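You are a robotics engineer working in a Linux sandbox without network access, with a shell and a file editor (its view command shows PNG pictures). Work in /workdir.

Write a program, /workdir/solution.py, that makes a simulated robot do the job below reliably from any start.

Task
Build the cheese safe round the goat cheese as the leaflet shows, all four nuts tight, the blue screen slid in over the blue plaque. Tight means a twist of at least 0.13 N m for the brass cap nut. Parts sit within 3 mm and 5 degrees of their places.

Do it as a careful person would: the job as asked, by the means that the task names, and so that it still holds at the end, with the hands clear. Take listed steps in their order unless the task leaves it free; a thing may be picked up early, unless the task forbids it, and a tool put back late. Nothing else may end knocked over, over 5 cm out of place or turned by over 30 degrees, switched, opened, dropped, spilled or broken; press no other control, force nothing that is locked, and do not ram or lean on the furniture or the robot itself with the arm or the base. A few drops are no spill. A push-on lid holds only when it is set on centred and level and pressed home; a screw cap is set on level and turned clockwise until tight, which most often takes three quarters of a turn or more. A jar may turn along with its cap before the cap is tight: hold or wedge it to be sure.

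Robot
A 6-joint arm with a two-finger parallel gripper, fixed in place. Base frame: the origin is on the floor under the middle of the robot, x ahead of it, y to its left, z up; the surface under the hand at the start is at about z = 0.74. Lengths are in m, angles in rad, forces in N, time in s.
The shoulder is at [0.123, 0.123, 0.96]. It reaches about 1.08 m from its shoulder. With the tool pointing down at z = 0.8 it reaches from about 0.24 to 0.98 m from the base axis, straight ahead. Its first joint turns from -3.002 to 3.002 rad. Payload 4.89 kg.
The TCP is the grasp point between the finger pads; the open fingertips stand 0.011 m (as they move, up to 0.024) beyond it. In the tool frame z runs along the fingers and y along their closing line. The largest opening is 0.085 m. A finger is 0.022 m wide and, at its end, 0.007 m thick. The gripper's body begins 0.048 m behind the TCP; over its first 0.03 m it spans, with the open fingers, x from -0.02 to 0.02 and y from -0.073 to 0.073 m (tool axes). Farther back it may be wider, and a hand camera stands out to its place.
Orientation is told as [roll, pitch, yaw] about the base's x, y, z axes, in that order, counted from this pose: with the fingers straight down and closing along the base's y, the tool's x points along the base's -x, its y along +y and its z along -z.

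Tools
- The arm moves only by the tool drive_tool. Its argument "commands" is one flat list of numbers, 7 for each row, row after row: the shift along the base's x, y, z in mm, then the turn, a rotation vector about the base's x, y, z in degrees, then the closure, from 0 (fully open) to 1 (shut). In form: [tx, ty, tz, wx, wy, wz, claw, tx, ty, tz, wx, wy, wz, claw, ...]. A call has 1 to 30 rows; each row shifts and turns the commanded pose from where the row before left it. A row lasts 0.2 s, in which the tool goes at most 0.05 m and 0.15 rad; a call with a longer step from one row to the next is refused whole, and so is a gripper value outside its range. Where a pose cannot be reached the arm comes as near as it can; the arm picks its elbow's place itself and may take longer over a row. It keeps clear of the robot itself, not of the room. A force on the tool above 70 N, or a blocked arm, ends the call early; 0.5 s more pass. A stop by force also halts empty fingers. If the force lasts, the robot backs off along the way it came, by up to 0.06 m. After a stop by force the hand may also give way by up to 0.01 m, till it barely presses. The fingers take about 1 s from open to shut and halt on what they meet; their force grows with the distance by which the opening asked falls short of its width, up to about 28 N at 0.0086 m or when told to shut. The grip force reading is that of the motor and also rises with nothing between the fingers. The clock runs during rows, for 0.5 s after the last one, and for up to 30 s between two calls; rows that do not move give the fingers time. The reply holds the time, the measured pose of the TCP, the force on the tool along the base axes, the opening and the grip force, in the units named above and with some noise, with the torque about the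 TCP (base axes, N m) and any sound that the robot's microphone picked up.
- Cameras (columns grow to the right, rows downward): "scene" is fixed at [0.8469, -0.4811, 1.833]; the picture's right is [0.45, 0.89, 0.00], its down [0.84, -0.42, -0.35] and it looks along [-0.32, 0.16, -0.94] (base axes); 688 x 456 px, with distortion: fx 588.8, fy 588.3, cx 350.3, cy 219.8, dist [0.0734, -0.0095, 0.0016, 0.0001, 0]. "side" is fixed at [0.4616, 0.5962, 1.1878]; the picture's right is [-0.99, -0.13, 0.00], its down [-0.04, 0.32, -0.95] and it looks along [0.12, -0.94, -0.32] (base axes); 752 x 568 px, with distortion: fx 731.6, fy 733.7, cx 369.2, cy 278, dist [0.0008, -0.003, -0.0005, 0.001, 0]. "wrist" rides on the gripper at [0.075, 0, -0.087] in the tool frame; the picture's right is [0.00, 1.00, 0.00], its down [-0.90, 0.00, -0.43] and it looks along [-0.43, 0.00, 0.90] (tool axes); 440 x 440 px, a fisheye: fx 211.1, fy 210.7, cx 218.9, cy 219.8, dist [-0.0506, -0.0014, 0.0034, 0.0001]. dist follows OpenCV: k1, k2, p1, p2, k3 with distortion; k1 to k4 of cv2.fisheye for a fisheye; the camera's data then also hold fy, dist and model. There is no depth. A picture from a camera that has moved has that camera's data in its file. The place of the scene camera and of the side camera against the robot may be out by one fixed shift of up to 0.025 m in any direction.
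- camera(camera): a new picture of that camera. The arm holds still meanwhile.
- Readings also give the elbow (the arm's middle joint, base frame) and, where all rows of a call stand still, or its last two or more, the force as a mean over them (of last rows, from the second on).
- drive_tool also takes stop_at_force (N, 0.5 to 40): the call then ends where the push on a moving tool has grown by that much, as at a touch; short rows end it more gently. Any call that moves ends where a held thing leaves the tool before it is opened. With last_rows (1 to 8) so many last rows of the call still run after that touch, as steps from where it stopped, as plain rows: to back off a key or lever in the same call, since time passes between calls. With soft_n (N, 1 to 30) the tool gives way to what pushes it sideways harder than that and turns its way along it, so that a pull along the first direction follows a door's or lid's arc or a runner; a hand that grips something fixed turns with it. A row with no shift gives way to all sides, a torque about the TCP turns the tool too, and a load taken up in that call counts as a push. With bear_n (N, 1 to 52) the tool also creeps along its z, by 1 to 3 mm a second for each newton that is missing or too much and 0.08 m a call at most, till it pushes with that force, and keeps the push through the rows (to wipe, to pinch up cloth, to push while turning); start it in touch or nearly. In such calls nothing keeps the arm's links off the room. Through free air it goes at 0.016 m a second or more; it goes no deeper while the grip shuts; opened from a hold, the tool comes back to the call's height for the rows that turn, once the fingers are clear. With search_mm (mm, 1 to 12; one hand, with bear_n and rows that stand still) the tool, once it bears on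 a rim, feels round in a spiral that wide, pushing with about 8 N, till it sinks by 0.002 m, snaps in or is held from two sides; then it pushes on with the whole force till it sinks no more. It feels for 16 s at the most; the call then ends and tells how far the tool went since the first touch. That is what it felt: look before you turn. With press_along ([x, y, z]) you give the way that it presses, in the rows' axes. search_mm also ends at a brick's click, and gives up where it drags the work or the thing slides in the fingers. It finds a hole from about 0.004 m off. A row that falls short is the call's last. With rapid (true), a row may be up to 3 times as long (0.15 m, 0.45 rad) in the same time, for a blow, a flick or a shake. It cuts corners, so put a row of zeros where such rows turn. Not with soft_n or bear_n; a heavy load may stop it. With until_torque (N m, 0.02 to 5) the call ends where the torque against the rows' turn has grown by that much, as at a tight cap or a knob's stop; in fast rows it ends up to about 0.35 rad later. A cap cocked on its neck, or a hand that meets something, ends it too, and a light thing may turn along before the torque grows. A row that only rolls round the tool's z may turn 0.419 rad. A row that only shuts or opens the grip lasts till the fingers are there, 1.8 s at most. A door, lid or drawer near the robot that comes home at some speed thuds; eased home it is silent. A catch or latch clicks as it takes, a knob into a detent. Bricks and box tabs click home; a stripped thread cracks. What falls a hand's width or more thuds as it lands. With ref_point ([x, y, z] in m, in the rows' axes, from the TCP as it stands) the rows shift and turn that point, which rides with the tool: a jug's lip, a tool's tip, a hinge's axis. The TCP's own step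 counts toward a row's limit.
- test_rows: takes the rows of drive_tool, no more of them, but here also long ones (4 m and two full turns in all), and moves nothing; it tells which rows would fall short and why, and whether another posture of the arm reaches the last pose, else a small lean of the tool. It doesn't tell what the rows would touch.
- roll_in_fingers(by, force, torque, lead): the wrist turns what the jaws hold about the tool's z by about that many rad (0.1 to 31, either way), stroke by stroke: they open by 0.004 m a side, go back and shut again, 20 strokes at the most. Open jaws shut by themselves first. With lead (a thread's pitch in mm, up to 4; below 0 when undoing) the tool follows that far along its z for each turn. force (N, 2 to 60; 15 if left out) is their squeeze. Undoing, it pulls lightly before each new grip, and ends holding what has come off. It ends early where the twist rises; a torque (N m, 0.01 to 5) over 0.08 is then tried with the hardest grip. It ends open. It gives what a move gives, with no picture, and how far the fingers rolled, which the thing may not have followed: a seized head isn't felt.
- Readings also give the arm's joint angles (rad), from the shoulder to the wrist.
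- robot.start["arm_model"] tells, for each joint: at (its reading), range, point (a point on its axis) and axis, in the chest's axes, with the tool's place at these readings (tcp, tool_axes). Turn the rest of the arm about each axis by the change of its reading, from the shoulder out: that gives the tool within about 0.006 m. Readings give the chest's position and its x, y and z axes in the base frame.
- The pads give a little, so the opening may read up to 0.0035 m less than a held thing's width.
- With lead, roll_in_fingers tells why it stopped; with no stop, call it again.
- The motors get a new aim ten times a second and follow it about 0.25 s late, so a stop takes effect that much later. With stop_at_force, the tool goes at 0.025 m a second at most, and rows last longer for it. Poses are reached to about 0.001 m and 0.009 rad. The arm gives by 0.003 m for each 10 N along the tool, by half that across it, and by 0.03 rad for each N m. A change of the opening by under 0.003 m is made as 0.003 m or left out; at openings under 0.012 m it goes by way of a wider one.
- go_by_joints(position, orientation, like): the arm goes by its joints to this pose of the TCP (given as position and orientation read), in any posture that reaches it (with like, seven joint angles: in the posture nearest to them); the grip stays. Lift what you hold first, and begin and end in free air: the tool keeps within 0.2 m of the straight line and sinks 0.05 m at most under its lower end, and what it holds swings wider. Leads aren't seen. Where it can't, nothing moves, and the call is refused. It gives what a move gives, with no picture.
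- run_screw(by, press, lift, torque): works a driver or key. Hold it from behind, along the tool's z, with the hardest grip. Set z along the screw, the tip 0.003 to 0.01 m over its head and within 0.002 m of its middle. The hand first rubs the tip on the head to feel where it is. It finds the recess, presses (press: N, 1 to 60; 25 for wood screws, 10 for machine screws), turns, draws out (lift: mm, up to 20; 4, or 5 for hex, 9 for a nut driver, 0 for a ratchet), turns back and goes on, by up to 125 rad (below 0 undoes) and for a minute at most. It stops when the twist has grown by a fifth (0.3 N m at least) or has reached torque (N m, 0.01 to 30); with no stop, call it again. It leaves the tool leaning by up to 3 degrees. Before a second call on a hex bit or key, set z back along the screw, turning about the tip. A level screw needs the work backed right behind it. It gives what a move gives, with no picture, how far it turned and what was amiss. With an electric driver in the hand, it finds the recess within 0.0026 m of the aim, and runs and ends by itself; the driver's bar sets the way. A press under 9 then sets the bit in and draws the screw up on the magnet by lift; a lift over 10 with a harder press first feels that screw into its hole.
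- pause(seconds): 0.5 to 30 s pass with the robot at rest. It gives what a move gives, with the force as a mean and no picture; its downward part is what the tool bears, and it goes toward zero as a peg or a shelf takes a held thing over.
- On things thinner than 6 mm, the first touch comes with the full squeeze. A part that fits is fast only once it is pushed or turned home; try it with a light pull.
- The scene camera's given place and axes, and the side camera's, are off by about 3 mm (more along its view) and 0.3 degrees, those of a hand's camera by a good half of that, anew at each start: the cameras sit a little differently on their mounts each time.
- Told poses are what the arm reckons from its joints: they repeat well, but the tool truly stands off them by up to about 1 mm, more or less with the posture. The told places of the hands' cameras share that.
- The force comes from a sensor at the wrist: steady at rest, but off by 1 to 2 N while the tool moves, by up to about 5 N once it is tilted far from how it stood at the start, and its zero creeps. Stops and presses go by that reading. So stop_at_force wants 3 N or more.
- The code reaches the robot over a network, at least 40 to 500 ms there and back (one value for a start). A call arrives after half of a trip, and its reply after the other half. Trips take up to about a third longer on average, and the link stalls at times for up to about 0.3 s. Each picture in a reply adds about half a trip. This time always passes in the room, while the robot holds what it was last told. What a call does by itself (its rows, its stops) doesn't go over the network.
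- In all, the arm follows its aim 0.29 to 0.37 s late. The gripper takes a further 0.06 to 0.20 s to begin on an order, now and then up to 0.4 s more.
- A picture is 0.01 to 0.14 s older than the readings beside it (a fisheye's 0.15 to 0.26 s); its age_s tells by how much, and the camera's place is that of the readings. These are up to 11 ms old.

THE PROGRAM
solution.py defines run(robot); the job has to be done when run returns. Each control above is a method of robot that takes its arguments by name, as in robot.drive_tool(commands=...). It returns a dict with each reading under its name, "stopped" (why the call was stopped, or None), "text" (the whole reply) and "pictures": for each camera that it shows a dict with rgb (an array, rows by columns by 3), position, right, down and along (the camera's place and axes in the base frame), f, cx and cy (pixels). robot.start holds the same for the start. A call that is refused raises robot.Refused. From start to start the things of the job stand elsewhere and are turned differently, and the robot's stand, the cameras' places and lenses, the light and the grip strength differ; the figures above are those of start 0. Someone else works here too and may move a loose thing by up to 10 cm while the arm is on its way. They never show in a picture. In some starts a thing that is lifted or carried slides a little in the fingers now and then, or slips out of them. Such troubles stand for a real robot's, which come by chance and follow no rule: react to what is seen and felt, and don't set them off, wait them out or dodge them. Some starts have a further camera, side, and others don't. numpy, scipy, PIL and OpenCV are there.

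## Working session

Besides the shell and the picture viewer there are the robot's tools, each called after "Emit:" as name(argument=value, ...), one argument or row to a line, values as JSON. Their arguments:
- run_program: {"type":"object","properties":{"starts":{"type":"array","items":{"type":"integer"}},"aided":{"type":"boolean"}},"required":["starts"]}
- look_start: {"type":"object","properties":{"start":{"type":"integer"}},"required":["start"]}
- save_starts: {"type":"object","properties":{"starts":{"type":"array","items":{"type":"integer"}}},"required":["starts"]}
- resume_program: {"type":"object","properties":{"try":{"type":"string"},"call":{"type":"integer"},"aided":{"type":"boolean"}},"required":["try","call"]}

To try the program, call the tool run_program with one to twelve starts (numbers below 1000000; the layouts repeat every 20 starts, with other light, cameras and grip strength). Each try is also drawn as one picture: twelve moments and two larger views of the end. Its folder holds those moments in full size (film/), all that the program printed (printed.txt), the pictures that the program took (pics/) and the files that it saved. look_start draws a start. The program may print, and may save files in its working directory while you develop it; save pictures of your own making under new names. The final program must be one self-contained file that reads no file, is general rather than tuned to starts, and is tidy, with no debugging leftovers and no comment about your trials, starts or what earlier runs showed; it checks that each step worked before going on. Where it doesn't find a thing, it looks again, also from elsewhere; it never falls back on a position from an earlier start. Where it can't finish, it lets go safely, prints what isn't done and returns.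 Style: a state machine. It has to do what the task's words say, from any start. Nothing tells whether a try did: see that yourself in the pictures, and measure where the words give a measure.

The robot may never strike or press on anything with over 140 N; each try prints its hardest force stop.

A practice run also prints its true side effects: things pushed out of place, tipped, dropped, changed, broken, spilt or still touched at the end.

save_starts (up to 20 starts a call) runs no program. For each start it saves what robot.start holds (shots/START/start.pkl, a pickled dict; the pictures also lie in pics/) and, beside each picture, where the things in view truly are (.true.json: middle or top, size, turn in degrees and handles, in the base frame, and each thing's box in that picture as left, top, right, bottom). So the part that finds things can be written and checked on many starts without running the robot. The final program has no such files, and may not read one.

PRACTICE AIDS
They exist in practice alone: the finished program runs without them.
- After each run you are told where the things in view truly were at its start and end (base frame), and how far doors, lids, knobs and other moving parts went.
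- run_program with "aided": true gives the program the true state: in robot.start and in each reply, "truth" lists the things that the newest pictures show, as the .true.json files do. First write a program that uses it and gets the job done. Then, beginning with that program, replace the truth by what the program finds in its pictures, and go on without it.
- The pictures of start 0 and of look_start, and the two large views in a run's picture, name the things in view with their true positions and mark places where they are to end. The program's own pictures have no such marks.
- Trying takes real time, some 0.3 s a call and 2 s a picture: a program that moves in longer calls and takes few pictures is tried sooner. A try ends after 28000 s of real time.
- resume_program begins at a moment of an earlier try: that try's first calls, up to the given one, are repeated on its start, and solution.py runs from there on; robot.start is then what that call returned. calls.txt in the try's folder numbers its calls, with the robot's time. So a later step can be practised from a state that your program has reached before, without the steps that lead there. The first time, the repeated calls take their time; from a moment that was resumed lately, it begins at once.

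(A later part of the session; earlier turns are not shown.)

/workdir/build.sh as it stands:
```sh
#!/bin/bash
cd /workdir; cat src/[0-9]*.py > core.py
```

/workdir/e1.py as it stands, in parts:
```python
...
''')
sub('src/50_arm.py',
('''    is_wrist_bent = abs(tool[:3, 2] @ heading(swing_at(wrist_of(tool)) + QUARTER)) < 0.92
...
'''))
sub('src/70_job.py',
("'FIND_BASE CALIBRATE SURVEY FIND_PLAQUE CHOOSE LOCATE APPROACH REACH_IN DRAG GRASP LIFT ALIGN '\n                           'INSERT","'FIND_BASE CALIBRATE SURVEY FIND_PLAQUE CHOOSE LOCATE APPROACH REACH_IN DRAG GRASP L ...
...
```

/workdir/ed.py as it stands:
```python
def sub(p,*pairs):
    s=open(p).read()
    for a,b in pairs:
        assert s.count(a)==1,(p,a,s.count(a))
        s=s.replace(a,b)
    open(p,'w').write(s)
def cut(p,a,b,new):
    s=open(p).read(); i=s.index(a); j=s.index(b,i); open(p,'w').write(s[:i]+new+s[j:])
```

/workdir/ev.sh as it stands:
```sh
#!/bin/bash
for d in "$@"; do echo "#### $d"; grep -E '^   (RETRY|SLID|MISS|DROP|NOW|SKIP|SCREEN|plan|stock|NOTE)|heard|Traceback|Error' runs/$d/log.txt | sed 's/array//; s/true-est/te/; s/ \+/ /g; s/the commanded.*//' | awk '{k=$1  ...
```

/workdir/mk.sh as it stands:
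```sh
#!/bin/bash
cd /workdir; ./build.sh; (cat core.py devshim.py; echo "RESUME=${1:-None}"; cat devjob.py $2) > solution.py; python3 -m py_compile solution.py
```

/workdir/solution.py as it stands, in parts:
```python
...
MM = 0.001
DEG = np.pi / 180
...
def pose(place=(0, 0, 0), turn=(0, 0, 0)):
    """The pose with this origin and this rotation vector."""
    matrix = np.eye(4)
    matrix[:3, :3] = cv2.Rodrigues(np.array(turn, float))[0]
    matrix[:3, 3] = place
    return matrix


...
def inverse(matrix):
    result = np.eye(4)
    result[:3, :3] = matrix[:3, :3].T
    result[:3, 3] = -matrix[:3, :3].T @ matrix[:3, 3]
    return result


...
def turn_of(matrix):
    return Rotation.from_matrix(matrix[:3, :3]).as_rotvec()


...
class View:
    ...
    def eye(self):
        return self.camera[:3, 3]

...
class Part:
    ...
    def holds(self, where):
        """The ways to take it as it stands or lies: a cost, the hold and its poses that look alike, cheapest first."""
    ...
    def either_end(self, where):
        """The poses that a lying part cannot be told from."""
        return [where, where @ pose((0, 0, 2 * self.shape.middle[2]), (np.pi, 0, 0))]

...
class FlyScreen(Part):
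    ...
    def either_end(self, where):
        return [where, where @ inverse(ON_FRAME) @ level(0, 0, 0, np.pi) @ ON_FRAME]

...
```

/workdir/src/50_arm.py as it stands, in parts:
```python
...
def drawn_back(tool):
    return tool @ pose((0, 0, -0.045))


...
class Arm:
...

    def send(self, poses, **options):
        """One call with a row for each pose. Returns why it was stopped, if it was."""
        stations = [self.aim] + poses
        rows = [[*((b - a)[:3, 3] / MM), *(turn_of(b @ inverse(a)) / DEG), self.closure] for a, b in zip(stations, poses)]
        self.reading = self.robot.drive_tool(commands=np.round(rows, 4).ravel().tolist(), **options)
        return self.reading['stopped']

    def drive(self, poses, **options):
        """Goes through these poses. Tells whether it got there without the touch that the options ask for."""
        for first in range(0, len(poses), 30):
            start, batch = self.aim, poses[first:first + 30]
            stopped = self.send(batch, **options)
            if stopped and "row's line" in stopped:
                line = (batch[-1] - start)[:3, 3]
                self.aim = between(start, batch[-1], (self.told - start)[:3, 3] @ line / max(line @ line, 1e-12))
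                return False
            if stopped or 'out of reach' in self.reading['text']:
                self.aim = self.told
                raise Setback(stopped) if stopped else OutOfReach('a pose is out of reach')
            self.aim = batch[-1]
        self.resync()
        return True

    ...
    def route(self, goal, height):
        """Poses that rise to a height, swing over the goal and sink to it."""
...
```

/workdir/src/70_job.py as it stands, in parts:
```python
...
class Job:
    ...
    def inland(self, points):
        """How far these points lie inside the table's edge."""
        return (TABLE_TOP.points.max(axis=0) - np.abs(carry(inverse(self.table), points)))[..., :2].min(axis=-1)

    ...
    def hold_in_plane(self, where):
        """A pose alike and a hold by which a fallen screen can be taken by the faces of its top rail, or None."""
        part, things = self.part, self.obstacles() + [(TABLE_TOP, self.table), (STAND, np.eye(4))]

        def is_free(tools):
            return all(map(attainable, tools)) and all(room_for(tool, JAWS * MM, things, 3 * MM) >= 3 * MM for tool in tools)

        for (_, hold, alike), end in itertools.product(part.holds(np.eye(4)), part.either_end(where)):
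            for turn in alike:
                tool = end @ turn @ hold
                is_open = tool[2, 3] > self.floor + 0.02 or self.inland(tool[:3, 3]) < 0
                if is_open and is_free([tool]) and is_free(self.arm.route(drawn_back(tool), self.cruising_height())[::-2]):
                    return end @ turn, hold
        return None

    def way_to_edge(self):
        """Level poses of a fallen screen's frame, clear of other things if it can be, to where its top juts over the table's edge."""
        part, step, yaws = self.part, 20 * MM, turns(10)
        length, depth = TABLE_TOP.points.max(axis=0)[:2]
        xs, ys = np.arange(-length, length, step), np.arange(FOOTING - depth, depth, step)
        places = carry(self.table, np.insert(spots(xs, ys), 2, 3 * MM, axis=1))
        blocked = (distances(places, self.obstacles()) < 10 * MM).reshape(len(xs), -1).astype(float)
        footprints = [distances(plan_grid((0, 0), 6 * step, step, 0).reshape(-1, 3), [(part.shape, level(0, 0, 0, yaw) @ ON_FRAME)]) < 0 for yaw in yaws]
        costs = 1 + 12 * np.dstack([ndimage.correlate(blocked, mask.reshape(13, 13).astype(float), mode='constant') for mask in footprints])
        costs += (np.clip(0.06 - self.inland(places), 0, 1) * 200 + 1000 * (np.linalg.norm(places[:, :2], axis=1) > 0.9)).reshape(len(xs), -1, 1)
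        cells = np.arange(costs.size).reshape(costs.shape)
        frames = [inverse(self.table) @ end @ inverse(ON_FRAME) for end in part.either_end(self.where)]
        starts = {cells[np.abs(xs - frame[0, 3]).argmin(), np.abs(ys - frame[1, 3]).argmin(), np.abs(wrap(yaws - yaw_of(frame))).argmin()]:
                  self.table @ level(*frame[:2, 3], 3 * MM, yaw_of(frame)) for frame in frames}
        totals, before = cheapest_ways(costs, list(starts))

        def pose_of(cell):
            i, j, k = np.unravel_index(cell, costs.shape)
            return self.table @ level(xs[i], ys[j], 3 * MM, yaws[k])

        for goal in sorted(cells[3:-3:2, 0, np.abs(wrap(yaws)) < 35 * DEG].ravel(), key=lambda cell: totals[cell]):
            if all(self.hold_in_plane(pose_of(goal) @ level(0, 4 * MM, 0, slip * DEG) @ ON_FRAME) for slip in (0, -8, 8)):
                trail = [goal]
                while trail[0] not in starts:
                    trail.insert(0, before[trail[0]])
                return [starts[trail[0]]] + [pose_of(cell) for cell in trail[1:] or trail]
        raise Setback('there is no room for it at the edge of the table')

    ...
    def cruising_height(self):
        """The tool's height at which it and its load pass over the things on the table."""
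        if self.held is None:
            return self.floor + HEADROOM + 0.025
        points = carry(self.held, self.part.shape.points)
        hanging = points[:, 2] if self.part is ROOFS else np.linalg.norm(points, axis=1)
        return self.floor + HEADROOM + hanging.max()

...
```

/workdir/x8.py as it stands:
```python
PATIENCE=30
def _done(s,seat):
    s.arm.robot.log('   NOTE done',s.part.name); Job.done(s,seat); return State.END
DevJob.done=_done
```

```bash
cd /workdir && cat > e3.py <<'E'
from ed import *
cut('src/50_arm.py','    def send(self, poses','    def drive(self','''    def rows(self, poses):
        """The commands with a row for each pose."""
        rows = [[*((b - a)[:3, 3] / MM), *(turn_of(b @ inverse(a)) / DEG), self.closure] for a, b in zip([self.aim] + poses, poses)]
        return np.round(rows, 4).ravel().tolist()

    def can_follow(self, poses):
        """Whether the robot finds these poses in reach and clear of itself."""
        sparse_poses = poses[::-(len(poses) // 30 + 1)][::-1]
        return 'fall short' not in self.robot.test_rows(commands=self.rows(sparse_poses))['text']

    def send(self, poses, **options):
        """One call of the drive. Returns why it was stopped, if it was."""
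        self.reading = self.robot.drive_tool(commands=self.rows(poses), **options)
        return self.reading['stopped']

''')
cut('src/70_job.py','        for (_, hold, alike), end in itertools.product(part.holds(np.eye(4))','    def way_to_edge','''        for (_, hold, alike), end in itertools.product(part.holds(np.eye(4)), part.either_end(where)):
            for turn in alike:
                tool = end @ turn @ hold
                if (tool[2, 3] > self.floor + 0.02 or self.inland(tool[:3, 3]) < 0) and is_free([tool]):
                    way_in = self.arm.route(drawn_back(tool), self.cruising_height())
                    way_out = self.arm.route(tool, self.cruising_height() + part.shape.radius * 1.3)
                    if is_free(way_in[::-2]) and self.arm.can_follow(way_out) and self.arm.can_follow(way_in):
                        return end @ turn, hold
        return None

''')
E
python3 e3.py && ./mk.sh "('041_start207',321)" x8.py; grep -c . solution.py
```

```text
1927
```

Emit:
resume_program(
  try="041_start207",
  call=321,
  aided=true,
)

```text
start 207: the program ran to its end; ended at 813 s after 145 calls; force stops 0; side effects: none; picture: runs/043_start207/film.png
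truly, at the start (base frame, m): cheese safe base middle [0.492, -0.486, 0.817], turned -133.0 degrees; grooved post middle [0.791, -0.462, 0.802], turned 154.0 degrees; grooved post middle [0.608, -0.3, 0.802], turned -72.0 degrees; grooved post middle [0.618, -0.62, 0.802], turned 125.0 degrees; grooved post middle [0.662, -0.376, 0.802], turned 70.0 degrees; fly screen middle [0.706, -0.211, 0.805], turned -66.0 degrees; fly screen middle [0.74, -0.196, 0.805], turned -66.0 degrees; fly screen middle [0.775, -0.18, 0.805], turned -66.0 degrees; blue sliding screen middle [0.81, -0.165, 0.824], turned -66.0 degrees; slotted roof board middle [0.287, -0.676, 0.758], turned -141.0 degrees; dry goat cheese middle [0.158, -0.831, 0.756], turned 121.0 degrees; brass cap nut middle [0.644, -0.58, 0.751], turned -121.0 degrees; brass cap nut middle [0.57, -0.657, 0.751], turned 98.0 degrees; brass cap nut middle [0.398, -0.785, 0.751], turned 44.0 degrees; brass cap nut middle [0.503, -0.714, 0.751], turned 31.0 degrees; screen holder middle [0.758, -0.188, 0.756], turned -156.0 degrees
truly, at the end (base frame, m): cheese safe base middle [0.491, -0.484, 0.817], turned -133.0 degrees; grooved post middle [0.487, -0.37, 0.816], turned -133.0 degrees; grooved post middle [0.377, -0.487, 0.816], turned -43.0 degrees; grooved post middle [0.604, -0.481, 0.816], turned 138.0 degrees; grooved post middle [0.494, -0.597, 0.816], turned 46.0 degrees; fly screen middle [0.545, -0.425, 0.818], turned -44.0 degrees; fly screen middle [0.435, -0.541, 0.818], turned -44.0 degrees; fly screen middle [0.549, -0.54, 0.818], turned -134.0 degrees; blue sliding screen middle [0.812, -0.166, 0.824], turned -66.0 degrees; slotted roof board middle [0.287, -0.676, 0.758], turned -141.0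 degrees; dry goat cheese middle [0.491, -0.483, 0.774], turned 151.0 degrees; brass cap nut middle [0.644, -0.58, 0.751], turned -121.0 degrees; brass cap nut middle [0.57, -0.657, 0.751], turned 98.0 degrees; brass cap nut middle [0.398, -0.785, 0.751], turned 44.0 degrees; brass cap nut middle [0.503, -0.714, 0.751], turned 31.0 degrees; leaflet middle [0.73, -0.744, 0.873], turned -129.0 degrees
fly screen: it has to be dragged to the edge of the table
fly screen: it has to be dragged to the edge of the table
fly screen: it has to be gripped anew
```

```bash
cd /workdir && W=170 ./ev.sh $(ls runs | tail -1)
```

```text
#### 043_start207
 NOTE drag 22 [-274. -206. 69.] [-581. -342. -0.] tilt 90 te (([ 0.4 , -0.21, 1.68]), 90)
 RETRY fly screen DRAG -> LOCATE #412 it has to be dragged to the edge of the table
 NOTE drag 3 [-574. -301. -11.] [-581. -342. -0.] tilt 90 te (([0.34, 0.17, 1.68]), 90)
 RETRY fly screen DRAG -> LOCATE #429 it has to be dragged to the edge of the table
 NOTE lying te [ 0.76 -0.33 1.68] 90 -135.0 33
 RETRY fly screen LIFT -> PARK #442 it has to be gripped anew
 NOTE lying te [ 34.28 268.07 -52.82] 90 -135.0 -68
 NOTE done fly screen
```

```bash
cd /workdir && ./mk.sh None && python3 -c "import solution" && cp core.py old/core_044.py
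```

```text
(no output)
```

Emit:
run_program(
  starts=[300,301,302,303,304,305,306,307,308,309,310,311],
  aided=true,
)

```text
start 300: the program ran to its end; ended at 1619 s after 408 calls; force stops 0; side effects: none; picture: runs/044_start300/film.png
truly, at the start (base frame, m): cheese safe base middle [0.534, -0.334, 0.817], turned -126.0 degrees; grooved post middle [0.75, -0.394, 0.802], turned 8.0 degrees; grooved post middle [0.629, -0.18, 0.802], turned -70.0 degrees; grooved post middle [0.849, -0.318, 0.802], turned -121.0 degrees; grooved post middle [0.698, -0.185, 0.802], turned 131.0 degrees; fly screen middle [0.765, -0.085, 0.805], turned -33.0 degrees; fly screen middle [0.785, -0.053, 0.805], turned -33.0 degrees; fly screen middle [0.806, -0.021, 0.805], turned -33.0 degrees; blue sliding screen middle [0.827, 0.01, 0.824], turned -33.0 degrees; slotted roof board middle [0.38, -0.537, 0.758], turned -136.0 degrees; dry goat cheese middle [0.417, -0.797, 0.756], turned 143.0 degrees; brass cap nut middle [0.264, -0.694, 0.751], turned -140.0 degrees; brass cap nut middle [0.719, -0.459, 0.751], turned 135.0 degrees; brass cap nut middle [0.179, -0.54, 0.751], turned 160.0 degrees; brass cap nut middle [0.604, -0.558, 0.751], turned -9.0 degrees
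truly, at the end (base frame, m): cheese safe base middle [0.532, -0.331, 0.817], turned -127.0 degrees; grooved post middle [0.42, -0.347, 0.816], turned -37.0 degrees; grooved post middle [0.516, -0.218, 0.816], turned -127.0 degrees; grooved post middle [0.644, -0.315, 0.816], turned 143.0 degrees; grooved post middle [0.548, -0.442, 0.816], turned 53.0 degrees; fly screen middle [0.58, -0.266, 0.818], turned -37.0 degrees; fly screen middle [0.484, -0.394, 0.818], turned -37.0 degrees; fly screen middle [0.595, -0.378, 0.818], turned -127.0 degrees; blue sliding screen middle [0.468, -0.282, 0.837], turned -127.0 degrees; slotted roof board middle [0.532, -0.331, 0.896], turned -127.0 degrees; dry goat cheese middle [0.532, -0.33, 0.774], turned 164.0 degrees; brass cap nut middle [0.516, -0.219, 0.898], turned -97.0 degrees; brass cap nut middle [0.42, -0.347, 0.898], turned 97.0 degrees; brass cap nut middle [0.644, -0.315, 0.898], turned -162.0 degrees; brass cap nut middle [0.548, -0.443, 0.898], turned -45.0 degrees
cheese: it has moved
The cheese safe is built.

start 301: the program ran to its end; ended at 2224 s after 685 calls; force stops 0; side effects: none; picture: runs/044_start301/film.png
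truly, at the start (base frame, m): cheese safe base middle [0.349, -0.443, 0.817], turned 46.0 degrees; grooved post middle [0.51, -0.504, 0.802], turned 166.0 degrees; grooved post middle [0.552, -0.371, 0.802], turned -170.0 degrees; grooved post middle [0.464, -0.355, 0.802], turned -139.0 degrees; grooved post middle [0.528, -0.427, 0.802], turned -55.0 degrees; fly screen middle [0.664, -0.262, 0.805], turned -38.0 degrees; fly screen middle [0.687, -0.232, 0.805], turned -38.0 degrees; fly screen middle [0.711, -0.202, 0.805], turned -38.0 degrees; blue sliding screen middle [0.734, -0.172, 0.824], turned -38.0 degrees; slotted roof board middle [0.212, -0.676, 0.758], turned -140.0 degrees; dry goat cheese middle [0.101, -0.803, 0.756], turned 118.0 degrees; brass cap nut middle [0.452, -0.566, 0.751], turned -47.0 degrees; brass cap nut middle [0.481, -0.593, 0.751], turned -178.0 degrees; brass cap nut middle [0.378, -0.858, 0.751], turned -69.0 degrees; brass cap nut middle [0.048, -0.635, 0.751], turned 114.0 degrees; leaflet middle [0.63, -0.717, 0.873], turned -141.0 degrees
truly, at the end (base frame, m): cheese safe base middle [0.349, -0.443, 0.817], turned 45.0 degrees; grooved post middle [0.236, -0.443, 0.816], turned -45.0 degrees; grooved post middle [0.348, -0.329, 0.816], turned -135.0 degrees; grooved post middle [0.462, -0.442, 0.816], turned 135.0 degrees; grooved post middle [0.35, -0.556, 0.816], turned 46.0 degrees; fly screen middle [0.405, -0.386, 0.818], turned -45.0 degrees; fly screen middle [0.292, -0.499, 0.818], turned -45.0 degrees; fly screen middle [0.292, -0.386, 0.818], turned -135.0 degrees; blue sliding screen middle [0.405, -0.499, 0.837], turned -135.0 degrees; slotted roof board middle [0.348, -0.442, 0.896], turned 45.0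 degrees; dry goat cheese middle [0.35, -0.441, 0.774], turned 147.0 degrees; brass cap nut middle [0.348, -0.33, 0.898], turned 25.0 degrees; brass cap nut middle [0.462, -0.442, 0.898], turned 177.0 degrees; brass cap nut middle [0.236, -0.444, 0.898], turned -74.0 degrees; brass cap nut middle [0.35, -0.556, 0.898], turned 127.0 degrees
fly screen: it is not home
fly screen: it has slid in the fingers
fly screen: it is not home
fly screen: it has slid in the fingers
fly screen: it is not home
fly screen: it has slid in the fingers
fly screen: it is not home
fly screen: it has moved
fly screen: it has slid in the fingers
fly screen: it is not home
fly screen: it has moved
fly screen: it has slid in the fingers
fly screen: it is not home
fly screen: it has slid in the fingers
fly screen: it is not home
fly screen: it is not home
fly screen: it is not home
fly screen: it has moved
fly screen: it has moved
The cheese safe is built.

start 302: the program ran to its end; ended at 1479 s after 433 calls; force stops 0; side effects: none; picture: runs/044_start302/film.png
truly, at the start (base frame, m): cheese safe base middle [0.448, -0.315, 0.817], turned -38.0 degrees; grooved post middle [0.647, -0.507, 0.802], turned 162.0 degrees; grooved post middle [0.619, -0.213, 0.802], turned 159.0 degrees; grooved post middle [0.671, -0.444, 0.802], turned 56.0 degrees; grooved post middle [0.516, -0.159, 0.802], turned 50.0 degrees; fly screen middle [0.696, -0.154, 0.805], turned -31.0 degrees; fly screen middle [0.716, -0.121, 0.805], turned -31.0 degrees; fly screen middle [0.735, -0.088, 0.805], turned -31.0 degrees; blue sliding screen middle [0.755, -0.056, 0.824], turned -31.0 degrees; slotted roof board middle [0.258, -0.547, 0.758], turned -120.0 degrees; dry goat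 cheese middle [0.134, -0.705, 0.756], turned 38.0 degrees; brass cap nut middle [0.397, -0.733, 0.751], turned -51.0 degrees; brass cap nut middle [0.5, -0.529, 0.751], turned -57.0 degrees; brass cap nut middle [0.083, -0.634, 0.751], turned -117.0 degrees; brass cap nut middle [0.512, -0.64, 0.751], turned 55.0 degrees
truly, at the end (base frame, m): cheese safe base middle [0.448, -0.31, 0.817], turned -38.0 degrees; grooved post middle [0.435, -0.198, 0.816], turned -129.0 degrees; grooved post middle [0.56, -0.297, 0.816], turned 142.0 degrees; grooved post middle [0.335, -0.324, 0.816], turned -38.0 degrees; grooved post middle [0.461, -0.423, 0.816], turned 52.0 degrees; fly screen middle [0.498, -0.248, 0.818], turned -38.0 degrees; fly screen middle [0.384, -0.261, 0.818], turned -128.0 degrees; fly screen middle [0.511, -0.36, 0.818], turned -128.0 degrees; blue sliding screen middle [0.398, -0.373, 0.837], turned -38.0 degrees; slotted roof board middle [0.448, -0.31, 0.896], turned -38.0 degrees; dry goat cheese middle [0.448, -0.312, 0.774], turned 78.0 degrees; brass cap nut middle [0.435, -0.198, 0.898], turned -44.0 degrees; brass cap nut middle [0.56, -0.297, 0.898], turned -101.0 degrees; brass cap nut middle [0.336, -0.324, 0.898], turned -85.0 degrees; brass cap nut middle [0.462, -0.423, 0.898], turned 44.0 degrees
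cheese: stopped in row 21: the held thing left the tool; the commanded pose is now the measured one
The cheese safe is built.

start 303: the program ran to its end; ended at 1528 s after 423 calls; force stops 0; side effects: none; picture: runs/044_start303/film.png
truly, at the start (base frame, m): cheese safe base middle [0.481, -0.004, 0.817], turned -93.0 degrees; grooved post middle [0.673, -0.045, 0.802], turned 141.0 degrees; grooved post middle [0.555, 0.239, 0.802], turned -99.0 degrees; grooved post middle [0.522, 0.172, 0.802], turned -6.0 degrees; grooved post middle [0.696, 0.371, 0.802], turned -70.0 degrees; fly screen middle [0.457, 0.301, 0.805], turned 2.0 degrees; fly screen middle [0.456, 0.339, 0.805], turned 2.0 degrees; fly screen middle [0.455, 0.377, 0.805], turned 2.0 degrees; blue sliding screen middle [0.454, 0.415, 0.824], turned 2.0 degrees; slotted roof board middle [0.406, -0.256, 0.758], turned -179.0 degrees; dry goat cheese middle [0.482, -0.462, 0.756], turned -138.0 degrees; brass cap nut middle [0.613, -0.364, 0.751], turned 114.0 degrees; brass cap nut middle [0.631, -0.095, 0.751], turned -140.0 degrees; brass cap nut middle [0.597, -0.235, 0.751], turned -81.0 degrees; brass cap nut middle [0.671, -0.518, 0.751], turned 127.0 degrees; leaflet middle [0.837, 0.007, 0.873], turned -98.0 degrees
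truly, at the end (base frame, m): cheese safe base middle [0.479, -0.001, 0.817], turned -93.0 degrees; grooved post middle [0.555, -0.085, 0.816], turned 88.0 degrees; grooved post middle [0.563, 0.075, 0.816], turned 177.0 degrees; grooved post middle [0.396, -0.077, 0.816], turned -4.0 degrees; grooved post middle [0.403, 0.083, 0.816], turned -95.0 degrees; fly screen middle [0.483, 0.079, 0.818], turned -3.0 degrees; fly screen middle [0.476, -0.081, 0.818], turned -3.0 degrees; fly screen middle [0.559, -0.004, 0.818], turned -93.0 degrees; blue sliding screen middle [0.4, 0.003, 0.837], turned -92.0 degrees; slotted roof board middle [0.48, 0.0, 0.896], turned -92.0 degrees; dry goat cheese middle [0.479, -0.001, 0.774], turned -99.0 degrees; brass cap nut middle [0.403, 0.083, 0.898], turned 115.0 degrees; brass cap nut middle [0.396, -0.077, 0.898], turned -65.0 degrees; brass cap nut middle [0.563, 0.075, 0.898], turned 88.0 degrees; brass cap nut middle [0.555, -0.084, 0.898], turned 127.0 degrees; leaflet middle [0.837, 0.007, 0.873], turned -98.0 degrees
post: stopped in row 7: the held thing left the tool; the commanded pose is now the measured one
nut: stopped in row 6: the held thing left the tool; the commanded pose is now the measured one
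nut: it is not as it seemed
nut: it is not as it seemed
nut: it has to be gripped anew
The cheese safe is built.

start 304: the program ran to its end; ended at 1508 s after 519 calls; force stops 0; side effects: none; picture: runs/044_start304/film.png
truly, at the start (base frame, m): cheese safe base middle [0.428, -0.361, 0.817], turned 47.0 degrees; grooved post middle [0.533, -0.243, 0.802], turned -144.0 degrees; grooved post middle [0.867, -0.093, 0.802], turned 104.0 degrees; grooved post middle [0.71, -0.386, 0.802], turned -96.0 degrees; grooved post middle [0.549, -0.501, 0.802], turned -4.0 degrees; fly screen middle [0.598, -0.168, 0.805], turned -36.0 degrees; fly screen middle [0.62, -0.137, 0.805], turned -36.0 degrees; fly screen middle [0.642, -0.106, 0.805], turned -36.0 degrees; blue sliding screen middle [0.665, -0.075, 0.824], turned -36.0 degrees; slotted roof board middle [0.201, -0.518, 0.758], turned -137.0 degrees; dry goat cheese middle [0.272, -0.695, 0.756], turned -97.0 degrees; brass cap nut middle [0.389, -0.535, 0.751], turned 19.0 degrees; brass cap nut middle [0.479, -0.525, 0.751], turned -46.0 degrees; brass cap nut middle [0.489, -0.601, 0.751], turned 146.0 degrees; brass cap nut middle [0.098, -0.755, 0.751], turned 131.0 degrees; screen holder middle [0.631, -0.121, 0.756], turned -126.0 degrees
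truly, at the end (base frame, m): cheese safe base middle [0.428, -0.361, 0.817], turned 47.0 degrees; grooved post middle [0.424, -0.248, 0.816], turned -133.0 degrees; grooved post middle [0.432, -0.474, 0.816], turned 47.0 degrees; grooved post middle [0.541, -0.357, 0.816], turned 137.0 degrees; grooved post middle [0.315, -0.365, 0.816], turned -44.0 degrees; fly screen middle [0.483, -0.303, 0.818], turned -43.0 degrees; fly screen middle [0.373, -0.42, 0.818], turned -43.0 degrees; fly screen middle [0.369, -0.307, 0.818], turned -133.0 degrees; blue sliding screen middle [0.665, -0.075, 0.824], turned -36.0 degrees; slotted roof board middle [0.428, -0.361, 0.896], turned 47.0 degrees; dry goat cheese middle [0.428, -0.361, 0.774], turned -65.0 degrees; brass cap nut middle [0.389, -0.535, 0.751], turned 19.0 degrees; brass cap nut middle [0.525, -0.526, 0.751], turned 36.0 degrees; brass cap nut middle [0.489, -0.601, 0.751], turned 146.0 degrees; brass cap nut middle [0.098, -0.755, 0.751], turned 131.0 degrees; leaflet middle [0.596, -0.691, 0.873], turned -133.0 degrees
fly screen: stopped in row 7: the held thing left the tool; the commanded pose is now the measured one
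nut: stopped in row 9: the held thing left the tool; the commanded pose is now the measured one
nut: it is not as it seemed
nut: it is not as it seemed
nut: it is not as it seemed
nut: it has to be gripped anew
nut: it is not as it seemed
nut: it is not as it seemed
nut: it is not as it seemed
nut: it is not as it seemed
nut: it is not as it seemed
nut: it is not as it seemed
nut: it is not as it seemed
nut: it is not as it seemed
nut: it is not as it seemed
nut: it is not as it seemed
nut: it is not as it seemed
nut: it is not as it seemed
nut: it is not as it seemed
nut: it is not as it seemed
nut: it is not as it seemed
nut: it is not as it seemed
nut: it is not as it seemed
nut: it is not as it seemed
nut: it is not as it seemed
nut: it is not as it seemed
nut: it is not as it seemed
nut: it is not as it seemed
nut: it is not as it seemed
nut: it is not as it seemed
nut: it is not as it seemed
nut: it is not as it seemed
nut: it is not as it seemed
nut: it is not as it seemed
nut: it is not as it seemed
nut: it is not as it seemed
nut: it is not as it seemed
nut: it has moved
nut: it is not as it seemed
nut: it is not as it seemed
nut: it is not as it seemed
nut: it is not as it seemed
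nut: it has moved
nut: it has moved
nut: it has moved
nut: it is not as it seemed
nut: it is not as it seemed
nut: it is not as it seemed
nut: it is not as it seemed
nut: it is not as it seemed
nut: it is not as it seemed
nut: it is not as it seemed
nut: it is not as it seemed
nut: it is not as it seemed
nut: it is not as it seemed
nut: it has moved
nut: it is not as it seemed
nut: it is not as it seemed
nut: it is not as it seemed
nut: it is not as it seemed
nut: it is not as it seemed
nut: it is not as it seemed
nut: it is not as it seemed
nut: it is not as it seemed
nut: it is not as it seemed
nut: it is not as it seemed
nut: it is not as it seemed
nut: it is not as it seemed
nut: it is not as it seemed
nut: it is not as it seemed
nut: it has moved
nut: it has moved
Not done: 4 x nut, 1 x blue screen

start 305: the program ran to its end; ended at 3310 s after 1517 calls; force stops 0; side effects: none; picture: runs/044_start305/film.png
truly, at the start (base frame, m): cheese safe base middle [0.507, -0.387, 0.817], turned 131.0 degrees; grooved post middle [0.631, -0.29, 0.802], turned 116.0 degrees; grooved post middle [0.669, -0.499, 0.802], turned -132.0 degrees; grooved post middle [0.883, -0.216, 0.802], turned 47.0 degrees; grooved post middle [0.708, -0.295, 0.802], turned 80.0 degrees; fly screen middle [0.698, -0.16, 0.805], turned -21.0 degrees; fly screen middle [0.711, -0.124, 0.805], turned -21.0 degrees; fly screen middle [0.725, -0.089, 0.805], turned -21.0 degrees; blue sliding screen middle [0.738, -0.053, 0.824], turned -21.0 degrees; slotted roof board middle [0.352, -0.585, 0.758], turned -134.0 degrees; dry goat cheese middle [0.122, -0.713, 0.756], turned 175.0 degrees; brass cap nut middle [0.344, -0.301, 0.751], turned -90.0 degrees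; brass cap nut middle [0.556, -0.605, 0.751], turned 113.0 degrees; brass cap nut middle [0.212, -0.524, 0.751], turned -26.0 degrees; brass cap nut middle [0.463, -0.667, 0.751], turned -50.0 degrees; screen holder middle [0.718, -0.106, 0.756], turned -111.0 degrees
truly, at the end (base frame, m): cheese safe base middle [0.506, -0.385, 0.817], turned 131.0 degrees; grooved post middle [0.618, -0.393, 0.816], turned 131.0 degrees; grooved post middle [0.514, -0.273, 0.816], turned -140.0 degrees; grooved post middle [0.509, -0.379, 0.82], turned -25.0 degrees; grooved post middle [0.498, -0.498, 0.816], turned 41.0 degrees; fly screen middle [0.698, -0.16, 0.805], turned -21.0 degrees; fly screen middle [0.711, -0.124, 0.805], turned -21.0 degrees; fly screen middle [0.725, -0.089, 0.805], turned -21.0 degrees; blue sliding screen middle [0.738, -0.053, 0.824], turned -21.0 degrees; slotted roof board middle [0.352, -0.585, 0.758], turned -134.0 degrees; dry goat cheese middle [0.726, -0.306, 0.756], turned -79.0 degrees; brass cap nut middle [0.344, -0.301, 0.751], turned -90.0 degrees; brass cap nut middle [0.556, -0.605, 0.751], turned 113.0 degrees; brass cap nut middle [0.212, -0.524, 0.751], turned -26.0 degrees; brass cap nut middle [0.463, -0.667, 0.751], turned -50.0 degrees; screen holder middle [0.718, -0.106, 0.756], turned -111.0 degrees

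cheese: it has slid in the fingers
cheese: it has slid in the fingers
cheese: it has slid in the fingers
cheese: it has slid in the fingers
cheese: it has slid in the fingers
cheese: it has slid in the fingers
cheese: it has slid in the fingers
cheese: it has slid in the fingers
cheese: it has slid in the fingers
cheese: it has slid in the fingers
cheese: it has slid in the fingers
cheese: it has slid in the fingers
cheese: it has slid in the fingers
cheese: it has slid in the fingers
cheese: it has slid in the fingers
cheese: it has slid in the fingers
cheese: it has slid in the fingers
cheese: it has slid in the fingers
cheese: it has slid in the fingers
cheese: it has slid in the fingers
cheese: it has slid in the fingers
cheese: it has slid in the fingers
cheese: it has slid in the fingers
cheese: it has slid in the fingers
cheese: it has slid in the fingers
cheese: it has slid in the fingers
cheese: it has slid in the fingers
cheese: it has slid in the fingers
cheese: it has slid in the fingers
cheese: it has slid in the fingers
cheese: stopped in row 6: the held thing left the tool; the commanded pose is now the measured one
cheese: it has slid in the fingers
cheese: it has slid in the fingers
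cheese: it has slid in the fingers
cheese: it has slid in the fingers
cheese: stopped in row 7: the held thing left the tool; the commanded pose is now the measured one
cheese: it has slid in the fingers
cheese: it has slid in the fingers
cheese: it has slid in the fingers
cheese: stopped in row 7: the held thing left the tool; the commanded pose is now the measured one
cheese: it has slid in the fingers
cheese: stopped in row 7: the held thing left the tool; the commanded pose is now the measured one
cheese: it has slid in the fingers
cheese: it has slid in the fingers
cheese: it has slid in the fingers
cheese: it has slid in the fingers
cheese: it has slid in the fingers
cheese: it has slid in the fingers
cheese: it has slid in the fingers
cheese: it has slid in the fingers
cheese: it has slid in the fingers
cheese: it has slid in the fingers
cheese: it has slid in the fingers
cheese: it has slid in the fingers
cheese: it has slid in the fingers
cheese: it has slid in the fingers
cheese: it has slid in the fingers
cheese: it has slid in the fingers
cheese: it has slid in the fingers
cheese: it has slid in the fingers
cheese: it has slid in the fingers
cheese: it has slid in the fingers
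Not done: 1 x cheese, 3 x fly screen, 1 x roof, 4 x nut, 1 x blue screen

start 306: the program ran to its end; ended at 1581 s after 418 calls; force stops 0; side effects: none; picture: runs/044_start306/film.png
truly, at the start (base frame, m): cheese safe base middle [0.337, -0.4, 0.817], turned -62.0 degrees; grooved post middle [0.402, -0.223, 0.802], turned 26.0 degrees; grooved post middle [0.644, -0.331, 0.802], turned -149.0 degrees; grooved post middle [0.492, -0.303, 0.802], turned 73.0 degrees; grooved post middle [0.617, -0.403, 0.802], turned -124.0 degrees; fly screen middle [0.568, -0.238, 0.805], turned -46.0 degrees; fly screen middle [0.595, -0.212, 0.805], turned -46.0 degrees; fly screen middle [0.622, -0.185, 0.805], turned -46.0 degrees; blue sliding screen middle [0.65, -0.159, 0.824], turned -46.0 degrees; slotted roof board middle [0.173, -0.625, 0.758], turned 137.0 degrees; dry goat cheese middle [0.289, -0.896, 0.756], turned 160.0 degrees; brass cap nut middle [0.472, -0.614, 0.751], turned -65.0 degrees; brass cap nut middle [0.565, -0.482, 0.751], turned 140.0 degrees; brass cap nut middle [0.364, -0.678, 0.751], turned 145.0 degrees; brass cap nut middle [0.043, -0.733, 0.751], turned -27.0 degrees; screen holder middle [0.609, -0.198, 0.756], turned -136.0 degrees
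truly, at the end (base frame, m): cheese safe base middle [0.334, -0.395, 0.817], turned -63.0 degrees; grooved post middle [0.299, -0.502, 0.816], turned 27.0 degrees; grooved post middle [0.369, -0.287, 0.816], turned -153.0 degrees; grooved post middle [0.441, -0.43, 0.816], turned 117.0 degrees; grooved post middle [0.226, -0.36, 0.816], turned -63.0 degrees; fly screen middle [0.405, -0.359, 0.818], turned -63.0 degrees; fly screen middle [0.297, -0.323, 0.818], turned -153.0 degrees; fly screen middle [0.37, -0.466, 0.818], turned -153.0 degrees; blue sliding screen middle [0.263, -0.432, 0.837], turned -63.0 degrees; slotted roof board middle [0.333, -0.395, 0.896], turned -63.0 degrees; dry goat cheese middle [0.335, -0.396, 0.774], turned 177.0 degrees; brass cap nut middle [0.299, -0.503, 0.898], turned -85.0 degrees; brass cap nut middle [0.368, -0.287, 0.898], turned 128.0 degrees; brass cap nut middle [0.226, -0.36, 0.898], turned 125.0 degrees; brass cap nut middle [0.441, -0.429, 0.898], turned -3.0 degrees
cheese: it has moved
The cheese safe is built.

start 307: the program ran to its end; ended at 2743 s after 916 calls; force stops 0; side effects: none; picture: runs/044_start307/film.png
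truly, at the start (base frame, m): cheese safe base middle [0.492, -0.486, 0.817], turned -133.0 degrees; grooved post middle [0.791, -0.462, 0.802], turned 154.0 degrees; grooved post middle [0.608, -0.3, 0.802], turned -72.0 degrees; grooved post middle [0.618, -0.62, 0.802], turned 125.0 degrees; grooved post middle [0.662, -0.376, 0.802], turned 70.0 degrees; fly screen middle [0.706, -0.211, 0.805], turned -66.0 degrees; fly screen middle [0.74, -0.196, 0.805], turned -66.0 degrees; fly screen middle [0.775, -0.18, 0.805], turned -66.0 degrees; blue sliding screen middle [0.81, -0.165, 0.824], turned -66.0 degrees; slotted roof board middle [0.287, -0.676, 0.758], turned -141.0 degrees; dry goat cheese middle [0.158, -0.831, 0.756], turned 121.0 degrees; brass cap nut middle [0.644, -0.58, 0.751], turned -121.0 degrees; brass cap nut middle [0.57, -0.657, 0.751], turned 98.0 degrees; brass cap nut middle [0.398, -0.785, 0.751], turned 44.0 degrees; brass cap nut middle [0.503, -0.714, 0.751], turned 31.0 degrees; screen holder middle [0.758, -0.188, 0.756], turned -156.0 degrees
truly, at the end (base frame, m): cheese safe base middle [0.485, -0.483, 0.817], turned -135.0 degrees; grooved post middle [0.599, -0.483, 0.816], turned 135.0 degrees; grooved post middle [0.372, -0.483, 0.816], turned -45.0 degrees; grooved post middle [0.565, -0.643, 0.755], turned -83.0 degrees; grooved post middle [0.485, -0.597, 0.816], turned 45.0 degrees; fly screen middle [0.542, -0.426, 0.818], turned -46.0 degrees; fly screen middle [0.429, -0.541, 0.818], turned -45.0 degrees; fly screen middle [0.542, -0.54, 0.818], turned -135.0 degrees; blue sliding screen middle [0.81, -0.165, 0.824], turned -66.0 degrees; slotted roof board middle [0.485, -0.483, 0.896], turned -135.0 degrees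; dry goat cheese middle [0.486, -0.484, 0.774], turned 151.0 degrees; brass cap nut middle [0.485, -0.596, 0.898], turned -103.0 degrees; brass cap nut middle [0.571, -0.667, 0.751], turned 100.0 degrees; brass cap nut middle [0.372, -0.483, 0.898], turned 0.0 degrees; brass cap nut middle [0.486, -0.37, 0.897], turned 138.0 degrees; leaflet middle [0.73, -0.744, 0.873], turned -129.0 degrees
post: stopped in row 4: the held thing left the tool; the commanded pose is now the measured one
post: stopped in row 11: the held thing left the tool; the commanded pose is now the measured one
post: the hand cannot get at it
post: the hand cannot get at it
post: none is seen
post: the hand cannot get at it
post: the hand cannot get at it
post: the hand cannot get at it
post: the hand cannot get at it
post: the hand cannot get at it
post: the hand cannot get at it
nut: the fingers met something
nut: the fingers met something
nut: it has moved
nut: the fingers met something
nut: it has moved
nut: it has moved
nut: it has moved
nut: the fingers met something
nut: it has moved
nut: it has moved
nut: it has moved
nut: it has moved
nut: it has moved
nut: it has moved
nut: it has moved
nut: the fingers met something
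nut: it has moved
nut: it has moved
nut: it has moved
nut: it has moved
nut: it has moved
nut: the fingers met something
nut: it has moved
nut: the fingers met something
nut: it has moved
nut: the fingers met something
nut: it has moved
nut: the fingers met something
nut: it has moved
nut: the fingers met something
nut: the fingers met something
nut: it has moved
nut: it has moved
nut: it has moved
nut: it has moved
nut: it has moved
nut: it has moved
nut: it has moved
nut: it has moved
nut: it has moved
nut: it has moved
nut: it has moved
nut: it has moved
nut: it has moved
nut: it has moved
nut: it is not as it seemed
nut: it is not as it seemed
nut: it has moved
nut: it has moved
nut: it has moved
nut: the fingers met something
nut: it has moved
nut: it has moved
nut: the fingers met something
nut: it has moved
nut: it has moved
nut: it has moved
nut: it has moved
nut: the fingers met something
nut: it has moved
nut: the fingers met something
nut: the fingers met something
nut: it has moved
nut: it has moved
nut: it has moved
nut: it has moved
nut: the fingers met something
nut: the fingers met something
nut: it has moved
nut: it has moved
nut: the fingers met something
Not done: 1 x nut, 1 x blue screen

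start 308: the program ran to its end; ended at 1549 s after 403 calls; force stops 0; side effects: none; picture: runs/044_start308/film.png
truly, at the start (base frame, m): cheese safe base middle [0.432, 0.106, 0.817], turned -97.0 degrees; grooved post middle [0.362, -0.064, 0.802], turned 83.0 degrees; grooved post middle [0.611, 0.184, 0.802], turned 41.0 degrees; grooved post middle [0.641, 0.039, 0.802], turned -51.0 degrees; grooved post middle [0.456, 0.493, 0.802], turned -129.0 degrees; fly screen middle [0.547, 0.301, 0.805], turned -11.0 degrees; fly screen middle [0.554, 0.339, 0.805], turned -11.0 degrees; fly screen middle [0.561, 0.376, 0.805], turned -11.0 degrees; blue sliding screen middle [0.568, 0.413, 0.824], turned -11.0 degrees; slotted roof board middle [0.424, -0.264, 0.758], turned -84.0 degrees; dry goat cheese middle [0.383, -0.469, 0.756], turned 46.0 degrees; brass cap nut middle [0.643, -0.443, 0.751], turned -124.0 degrees; brass cap nut middle [0.508, -0.07, 0.751], turned -10.0 degrees; brass cap nut middle [0.563, -0.258, 0.751], turned 91.0 degrees; brass cap nut middle [0.608, -0.282, 0.751], turned 149.0 degrees; leaflet middle [0.834, -0.045, 0.873], turned -95.0 degrees
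truly, at the end (base frame, m): cheese safe base middle [0.43, 0.109, 0.817], turned -97.0 degrees; grooved post middle [0.499, 0.02, 0.816], turned 83.0 degrees; grooved post middle [0.341, 0.039, 0.816], turned -7.0 degrees; grooved post middle [0.36, 0.198, 0.816], turned -97.0 degrees; grooved post middle [0.519, 0.178, 0.816], turned 172.0 degrees; fly screen middle [0.42, 0.03, 0.818], turned -7.0 degrees; fly screen middle [0.44, 0.189, 0.818], turned -7.0 degrees; fly screen middle [0.509, 0.099, 0.818], turned 83.0 degrees; blue sliding screen middle [0.35, 0.119, 0.837], turned 83.0 degrees; slotted roof board middle [0.429, 0.109, 0.896], turned -97.0 degrees; brass cap nut middle [0.499, 0.019, 0.898], turned -123.0 degrees; brass cap nut middle [0.519, 0.178, 0.898], turned -151.0 degrees; brass cap nut middle [0.34, 0.04, 0.898], turned 107.0 degrees; brass cap nut middle [0.36, 0.198, 0.898], turned -167.0 degrees; screen holder middle [0.558, 0.357, 0.756], turned -101.0 degrees
post: it is not as it seemed
The cheese safe is built.

start 309: the program ran to its end; ended at 1695 s after 401 calls; force stops 0; side effects: none; picture: runs/044_start309/film.png
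truly, at the start (base frame, m): cheese safe base middle [0.511, -0.375, 0.817], turned -147.0 degrees; grooved post middle [0.615, -0.5, 0.802], turned 15.0 degrees; grooved post middle [0.873, -0.243, 0.802], turned 149.0 degrees; grooved post middle [0.791, -0.326, 0.802], turned 5.0 degrees; grooved post middle [0.577, -0.156, 0.802], turned -151.0 degrees; fly screen middle [0.724, -0.115, 0.805], turned -23.0 degrees; fly screen middle [0.738, -0.08, 0.805], turned -23.0 degrees; fly screen middle [0.753, -0.045, 0.805], turned -23.0 degrees; blue sliding screen middle [0.768, -0.01, 0.824], turned -23.0 degrees; slotted roof board middle [0.326, -0.553, 0.758], turned -130.0 degrees; dry goat cheese middle [0.079, -0.676, 0.756], turned 75.0 degrees; brass cap nut middle [0.668, -0.473, 0.751], turned -103.0 degrees; brass cap nut middle [0.294, -0.752, 0.751], turned -170.0 degrees; brass cap nut middle [0.465, -0.734, 0.751], turned 98.0 degrees; brass cap nut middle [0.154, -0.609, 0.751], turned -30.0 degrees; screen holder middle [0.746, -0.062, 0.756], turned -113.0 degrees
truly, at the end (base frame, m): cheese safe base middle [0.51, -0.373, 0.817], turned -147.0 degrees; grooved post middle [0.486, -0.483, 0.816], turned 33.0 degrees; grooved post middle [0.621, -0.396, 0.816], turned 123.0 degrees; grooved post middle [0.4, -0.349, 0.816], turned -57.0 degrees; grooved post middle [0.533, -0.262, 0.816], turned -147.0 degrees; fly screen middle [0.443, -0.415, 0.818], turned -57.0 degrees; fly screen middle [0.577, -0.33, 0.818], turned -57.0 degrees; fly screen middle [0.554, -0.44, 0.818], turned 33.0 degrees; blue sliding screen middle [0.466, -0.305, 0.837], turned 33.0 degrees; slotted roof board middle [0.51, -0.373, 0.896], turned -147.0 degrees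; dry goat cheese middle [0.51, -0.373, 0.774], turned 123.0 degrees; brass cap nut middle [0.62, -0.397, 0.898], turned 49.0 degrees; brass cap nut middle [0.486, -0.483, 0.898], turned -171.0 degrees; brass cap nut middle [0.399, -0.349, 0.898], turned 112.0 degrees; brass cap nut middle [0.534, -0.262, 0.898], turned 7.0 degrees; leaflet middle [0.781, -0.611, 0.873], turned -145.0 degrees
post: it has slid in the fingers
post: it has left the fingers
The cheese safe is built.

start 310: the program ran to its end; ended at 1515 s after 415 calls; force stops 0; side effects: none; picture: runs/044_start310/film.png
truly, at the start (base frame, m): cheese safe base middle [0.423, 0.179, 0.817], turned 83.0 degrees; grooved post middle [0.423, 0.476, 0.802], turned 125.0 degrees; grooved post middle [0.519, 0.417, 0.802], turned -81.0 degrees; grooved post middle [0.606, 0.142, 0.802], turned 151.0 degrees; grooved post middle [0.352, 0.381, 0.802], turned -3.0 degrees; fly screen middle [0.601, 0.481, 0.805], turned -6.0 degrees; fly screen middle [0.605, 0.518, 0.805], turned -6.0 degrees; fly screen middle [0.609, 0.556, 0.805], turned -6.0 degrees; blue sliding screen middle [0.613, 0.594, 0.824], turned -6.0 degrees; slotted roof board middle [0.417, -0.07, 0.758], turned -82.0 degrees; dry goat cheese middle [0.39, -0.323, 0.756], turned -139.0 degrees; brass cap nut middle [0.621, 0.016, 0.751], turned 42.0 degrees; brass cap nut middle [0.747, -0.217, 0.751], turned -132.0 degrees; brass cap nut middle [0.549, -0.311, 0.751], turned 30.0 degrees; brass cap nut middle [0.578, 0.082, 0.751], turned -39.0 degrees; leaflet middle [0.817, 0.072, 0.873], turned -101.0 degrees
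truly, at the end (base frame, m): cheese safe base middle [0.422, 0.179, 0.817], turned 84.0 degrees; grooved post middle [0.492, 0.091, 0.816], turned 84.0 degrees; grooved post middle [0.351, 0.268, 0.816], turned -95.0 degrees; grooved post middle [0.51, 0.25, 0.816], turned 174.0 degrees; grooved post middle [0.333, 0.109, 0.816], turned -7.0 degrees; fly screen middle [0.412, 0.1, 0.818], turned -6.0 degrees; fly screen middle [0.431, 0.259, 0.818], turned -6.0 degrees; fly screen middle [0.343, 0.187, 0.818], turned 83.0 degrees; blue sliding screen middle [0.501, 0.171, 0.837], turned 84.0 degrees; slotted roof board middle [0.422, 0.18, 0.896], turned 84.0 degrees; dry goat cheese middle [0.422, 0.179, 0.774], turned -72.0 degrees; brass cap nut middle [0.351, 0.268, 0.898], turned 67.0 degrees; brass cap nut middle [0.51, 0.25, 0.898], turned -109.0 degrees; brass cap nut middle [0.333, 0.109, 0.898], turned -4.0 degrees; brass cap nut middle [0.492, 0.091, 0.898], turned 91.0 degrees
cheese: it has moved
The cheese safe is built.

start 311: the program ran to its end; ended at 1457 s after 386 calls; force stops 0; side effects: none; picture: runs/044_start311/film.png
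truly, at the start (base frame, m): cheese safe base middle [0.522, -0.341, 0.817], turned -147.0 degrees; grooved post middle [0.86, -0.039, 0.802], turned 25.0 degrees; grooved post middle [0.807, 0.028, 0.802], turned -44.0 degrees; grooved post middle [0.614, -0.158, 0.802], turned -26.0 degrees; grooved post middle [0.755, -0.204, 0.802], turned -150.0 degrees; fly screen middle [0.671, -0.108, 0.805], turned -46.0 degrees; fly screen middle [0.698, -0.081, 0.805], turned -46.0 degrees; fly screen middle [0.726, -0.055, 0.805], turned -46.0 degrees; blue sliding screen middle [0.753, -0.029, 0.824], turned -46.0 degrees; slotted roof board middle [0.324, -0.614, 0.758], turned -138.0 degrees; dry goat cheese middle [0.14, -0.708, 0.756], turned 107.0 degrees; brass cap nut middle [0.546, -0.61, 0.751], turned 134.0 degrees; brass cap nut middle [0.569, -0.555, 0.751], turned -49.0 degrees; brass cap nut middle [0.472, -0.536, 0.751], turned 60.0 degrees; brass cap nut middle [0.189, -0.497, 0.751], turned 65.0 degrees
truly, at the end (base frame, m): cheese safe base middle [0.52, -0.339, 0.817], turned -147.0 degrees; grooved post middle [0.495, -0.45, 0.816], turned 33.0 degrees; grooved post middle [0.63, -0.364, 0.816], turned 122.0 degrees; grooved post middle [0.409, -0.315, 0.816], turned -57.0 degrees; grooved post middle [0.544, -0.229, 0.816], turned -147.0 degrees; fly screen middle [0.452, -0.382, 0.818], turned -57.0 degrees; fly screen middle [0.588, -0.297, 0.818], turned -58.0 degrees; fly screen middle [0.563, -0.407, 0.818], turned 32.0 degrees; blue sliding screen middle [0.477, -0.272, 0.837], turned 32.0 degrees; slotted roof board middle [0.52, -0.34, 0.896], turned -147.0 degrees; dry goat cheese middle [0.52, -0.338, 0.774], turned 140.0 degrees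; brass cap nut middle [0.544, -0.229, 0.898], turned 129.0 degrees; brass cap nut middle [0.63, -0.364, 0.898], turned -91.0 degrees; brass cap nut middle [0.409, -0.315, 0.898], turned 46.0 degrees; brass cap nut middle [0.495, -0.45, 0.898], turned 78.0 degrees; screen holder middle [0.712, -0.068, 0.756], turned -136.0 degrees
The cheese safe is built.
```

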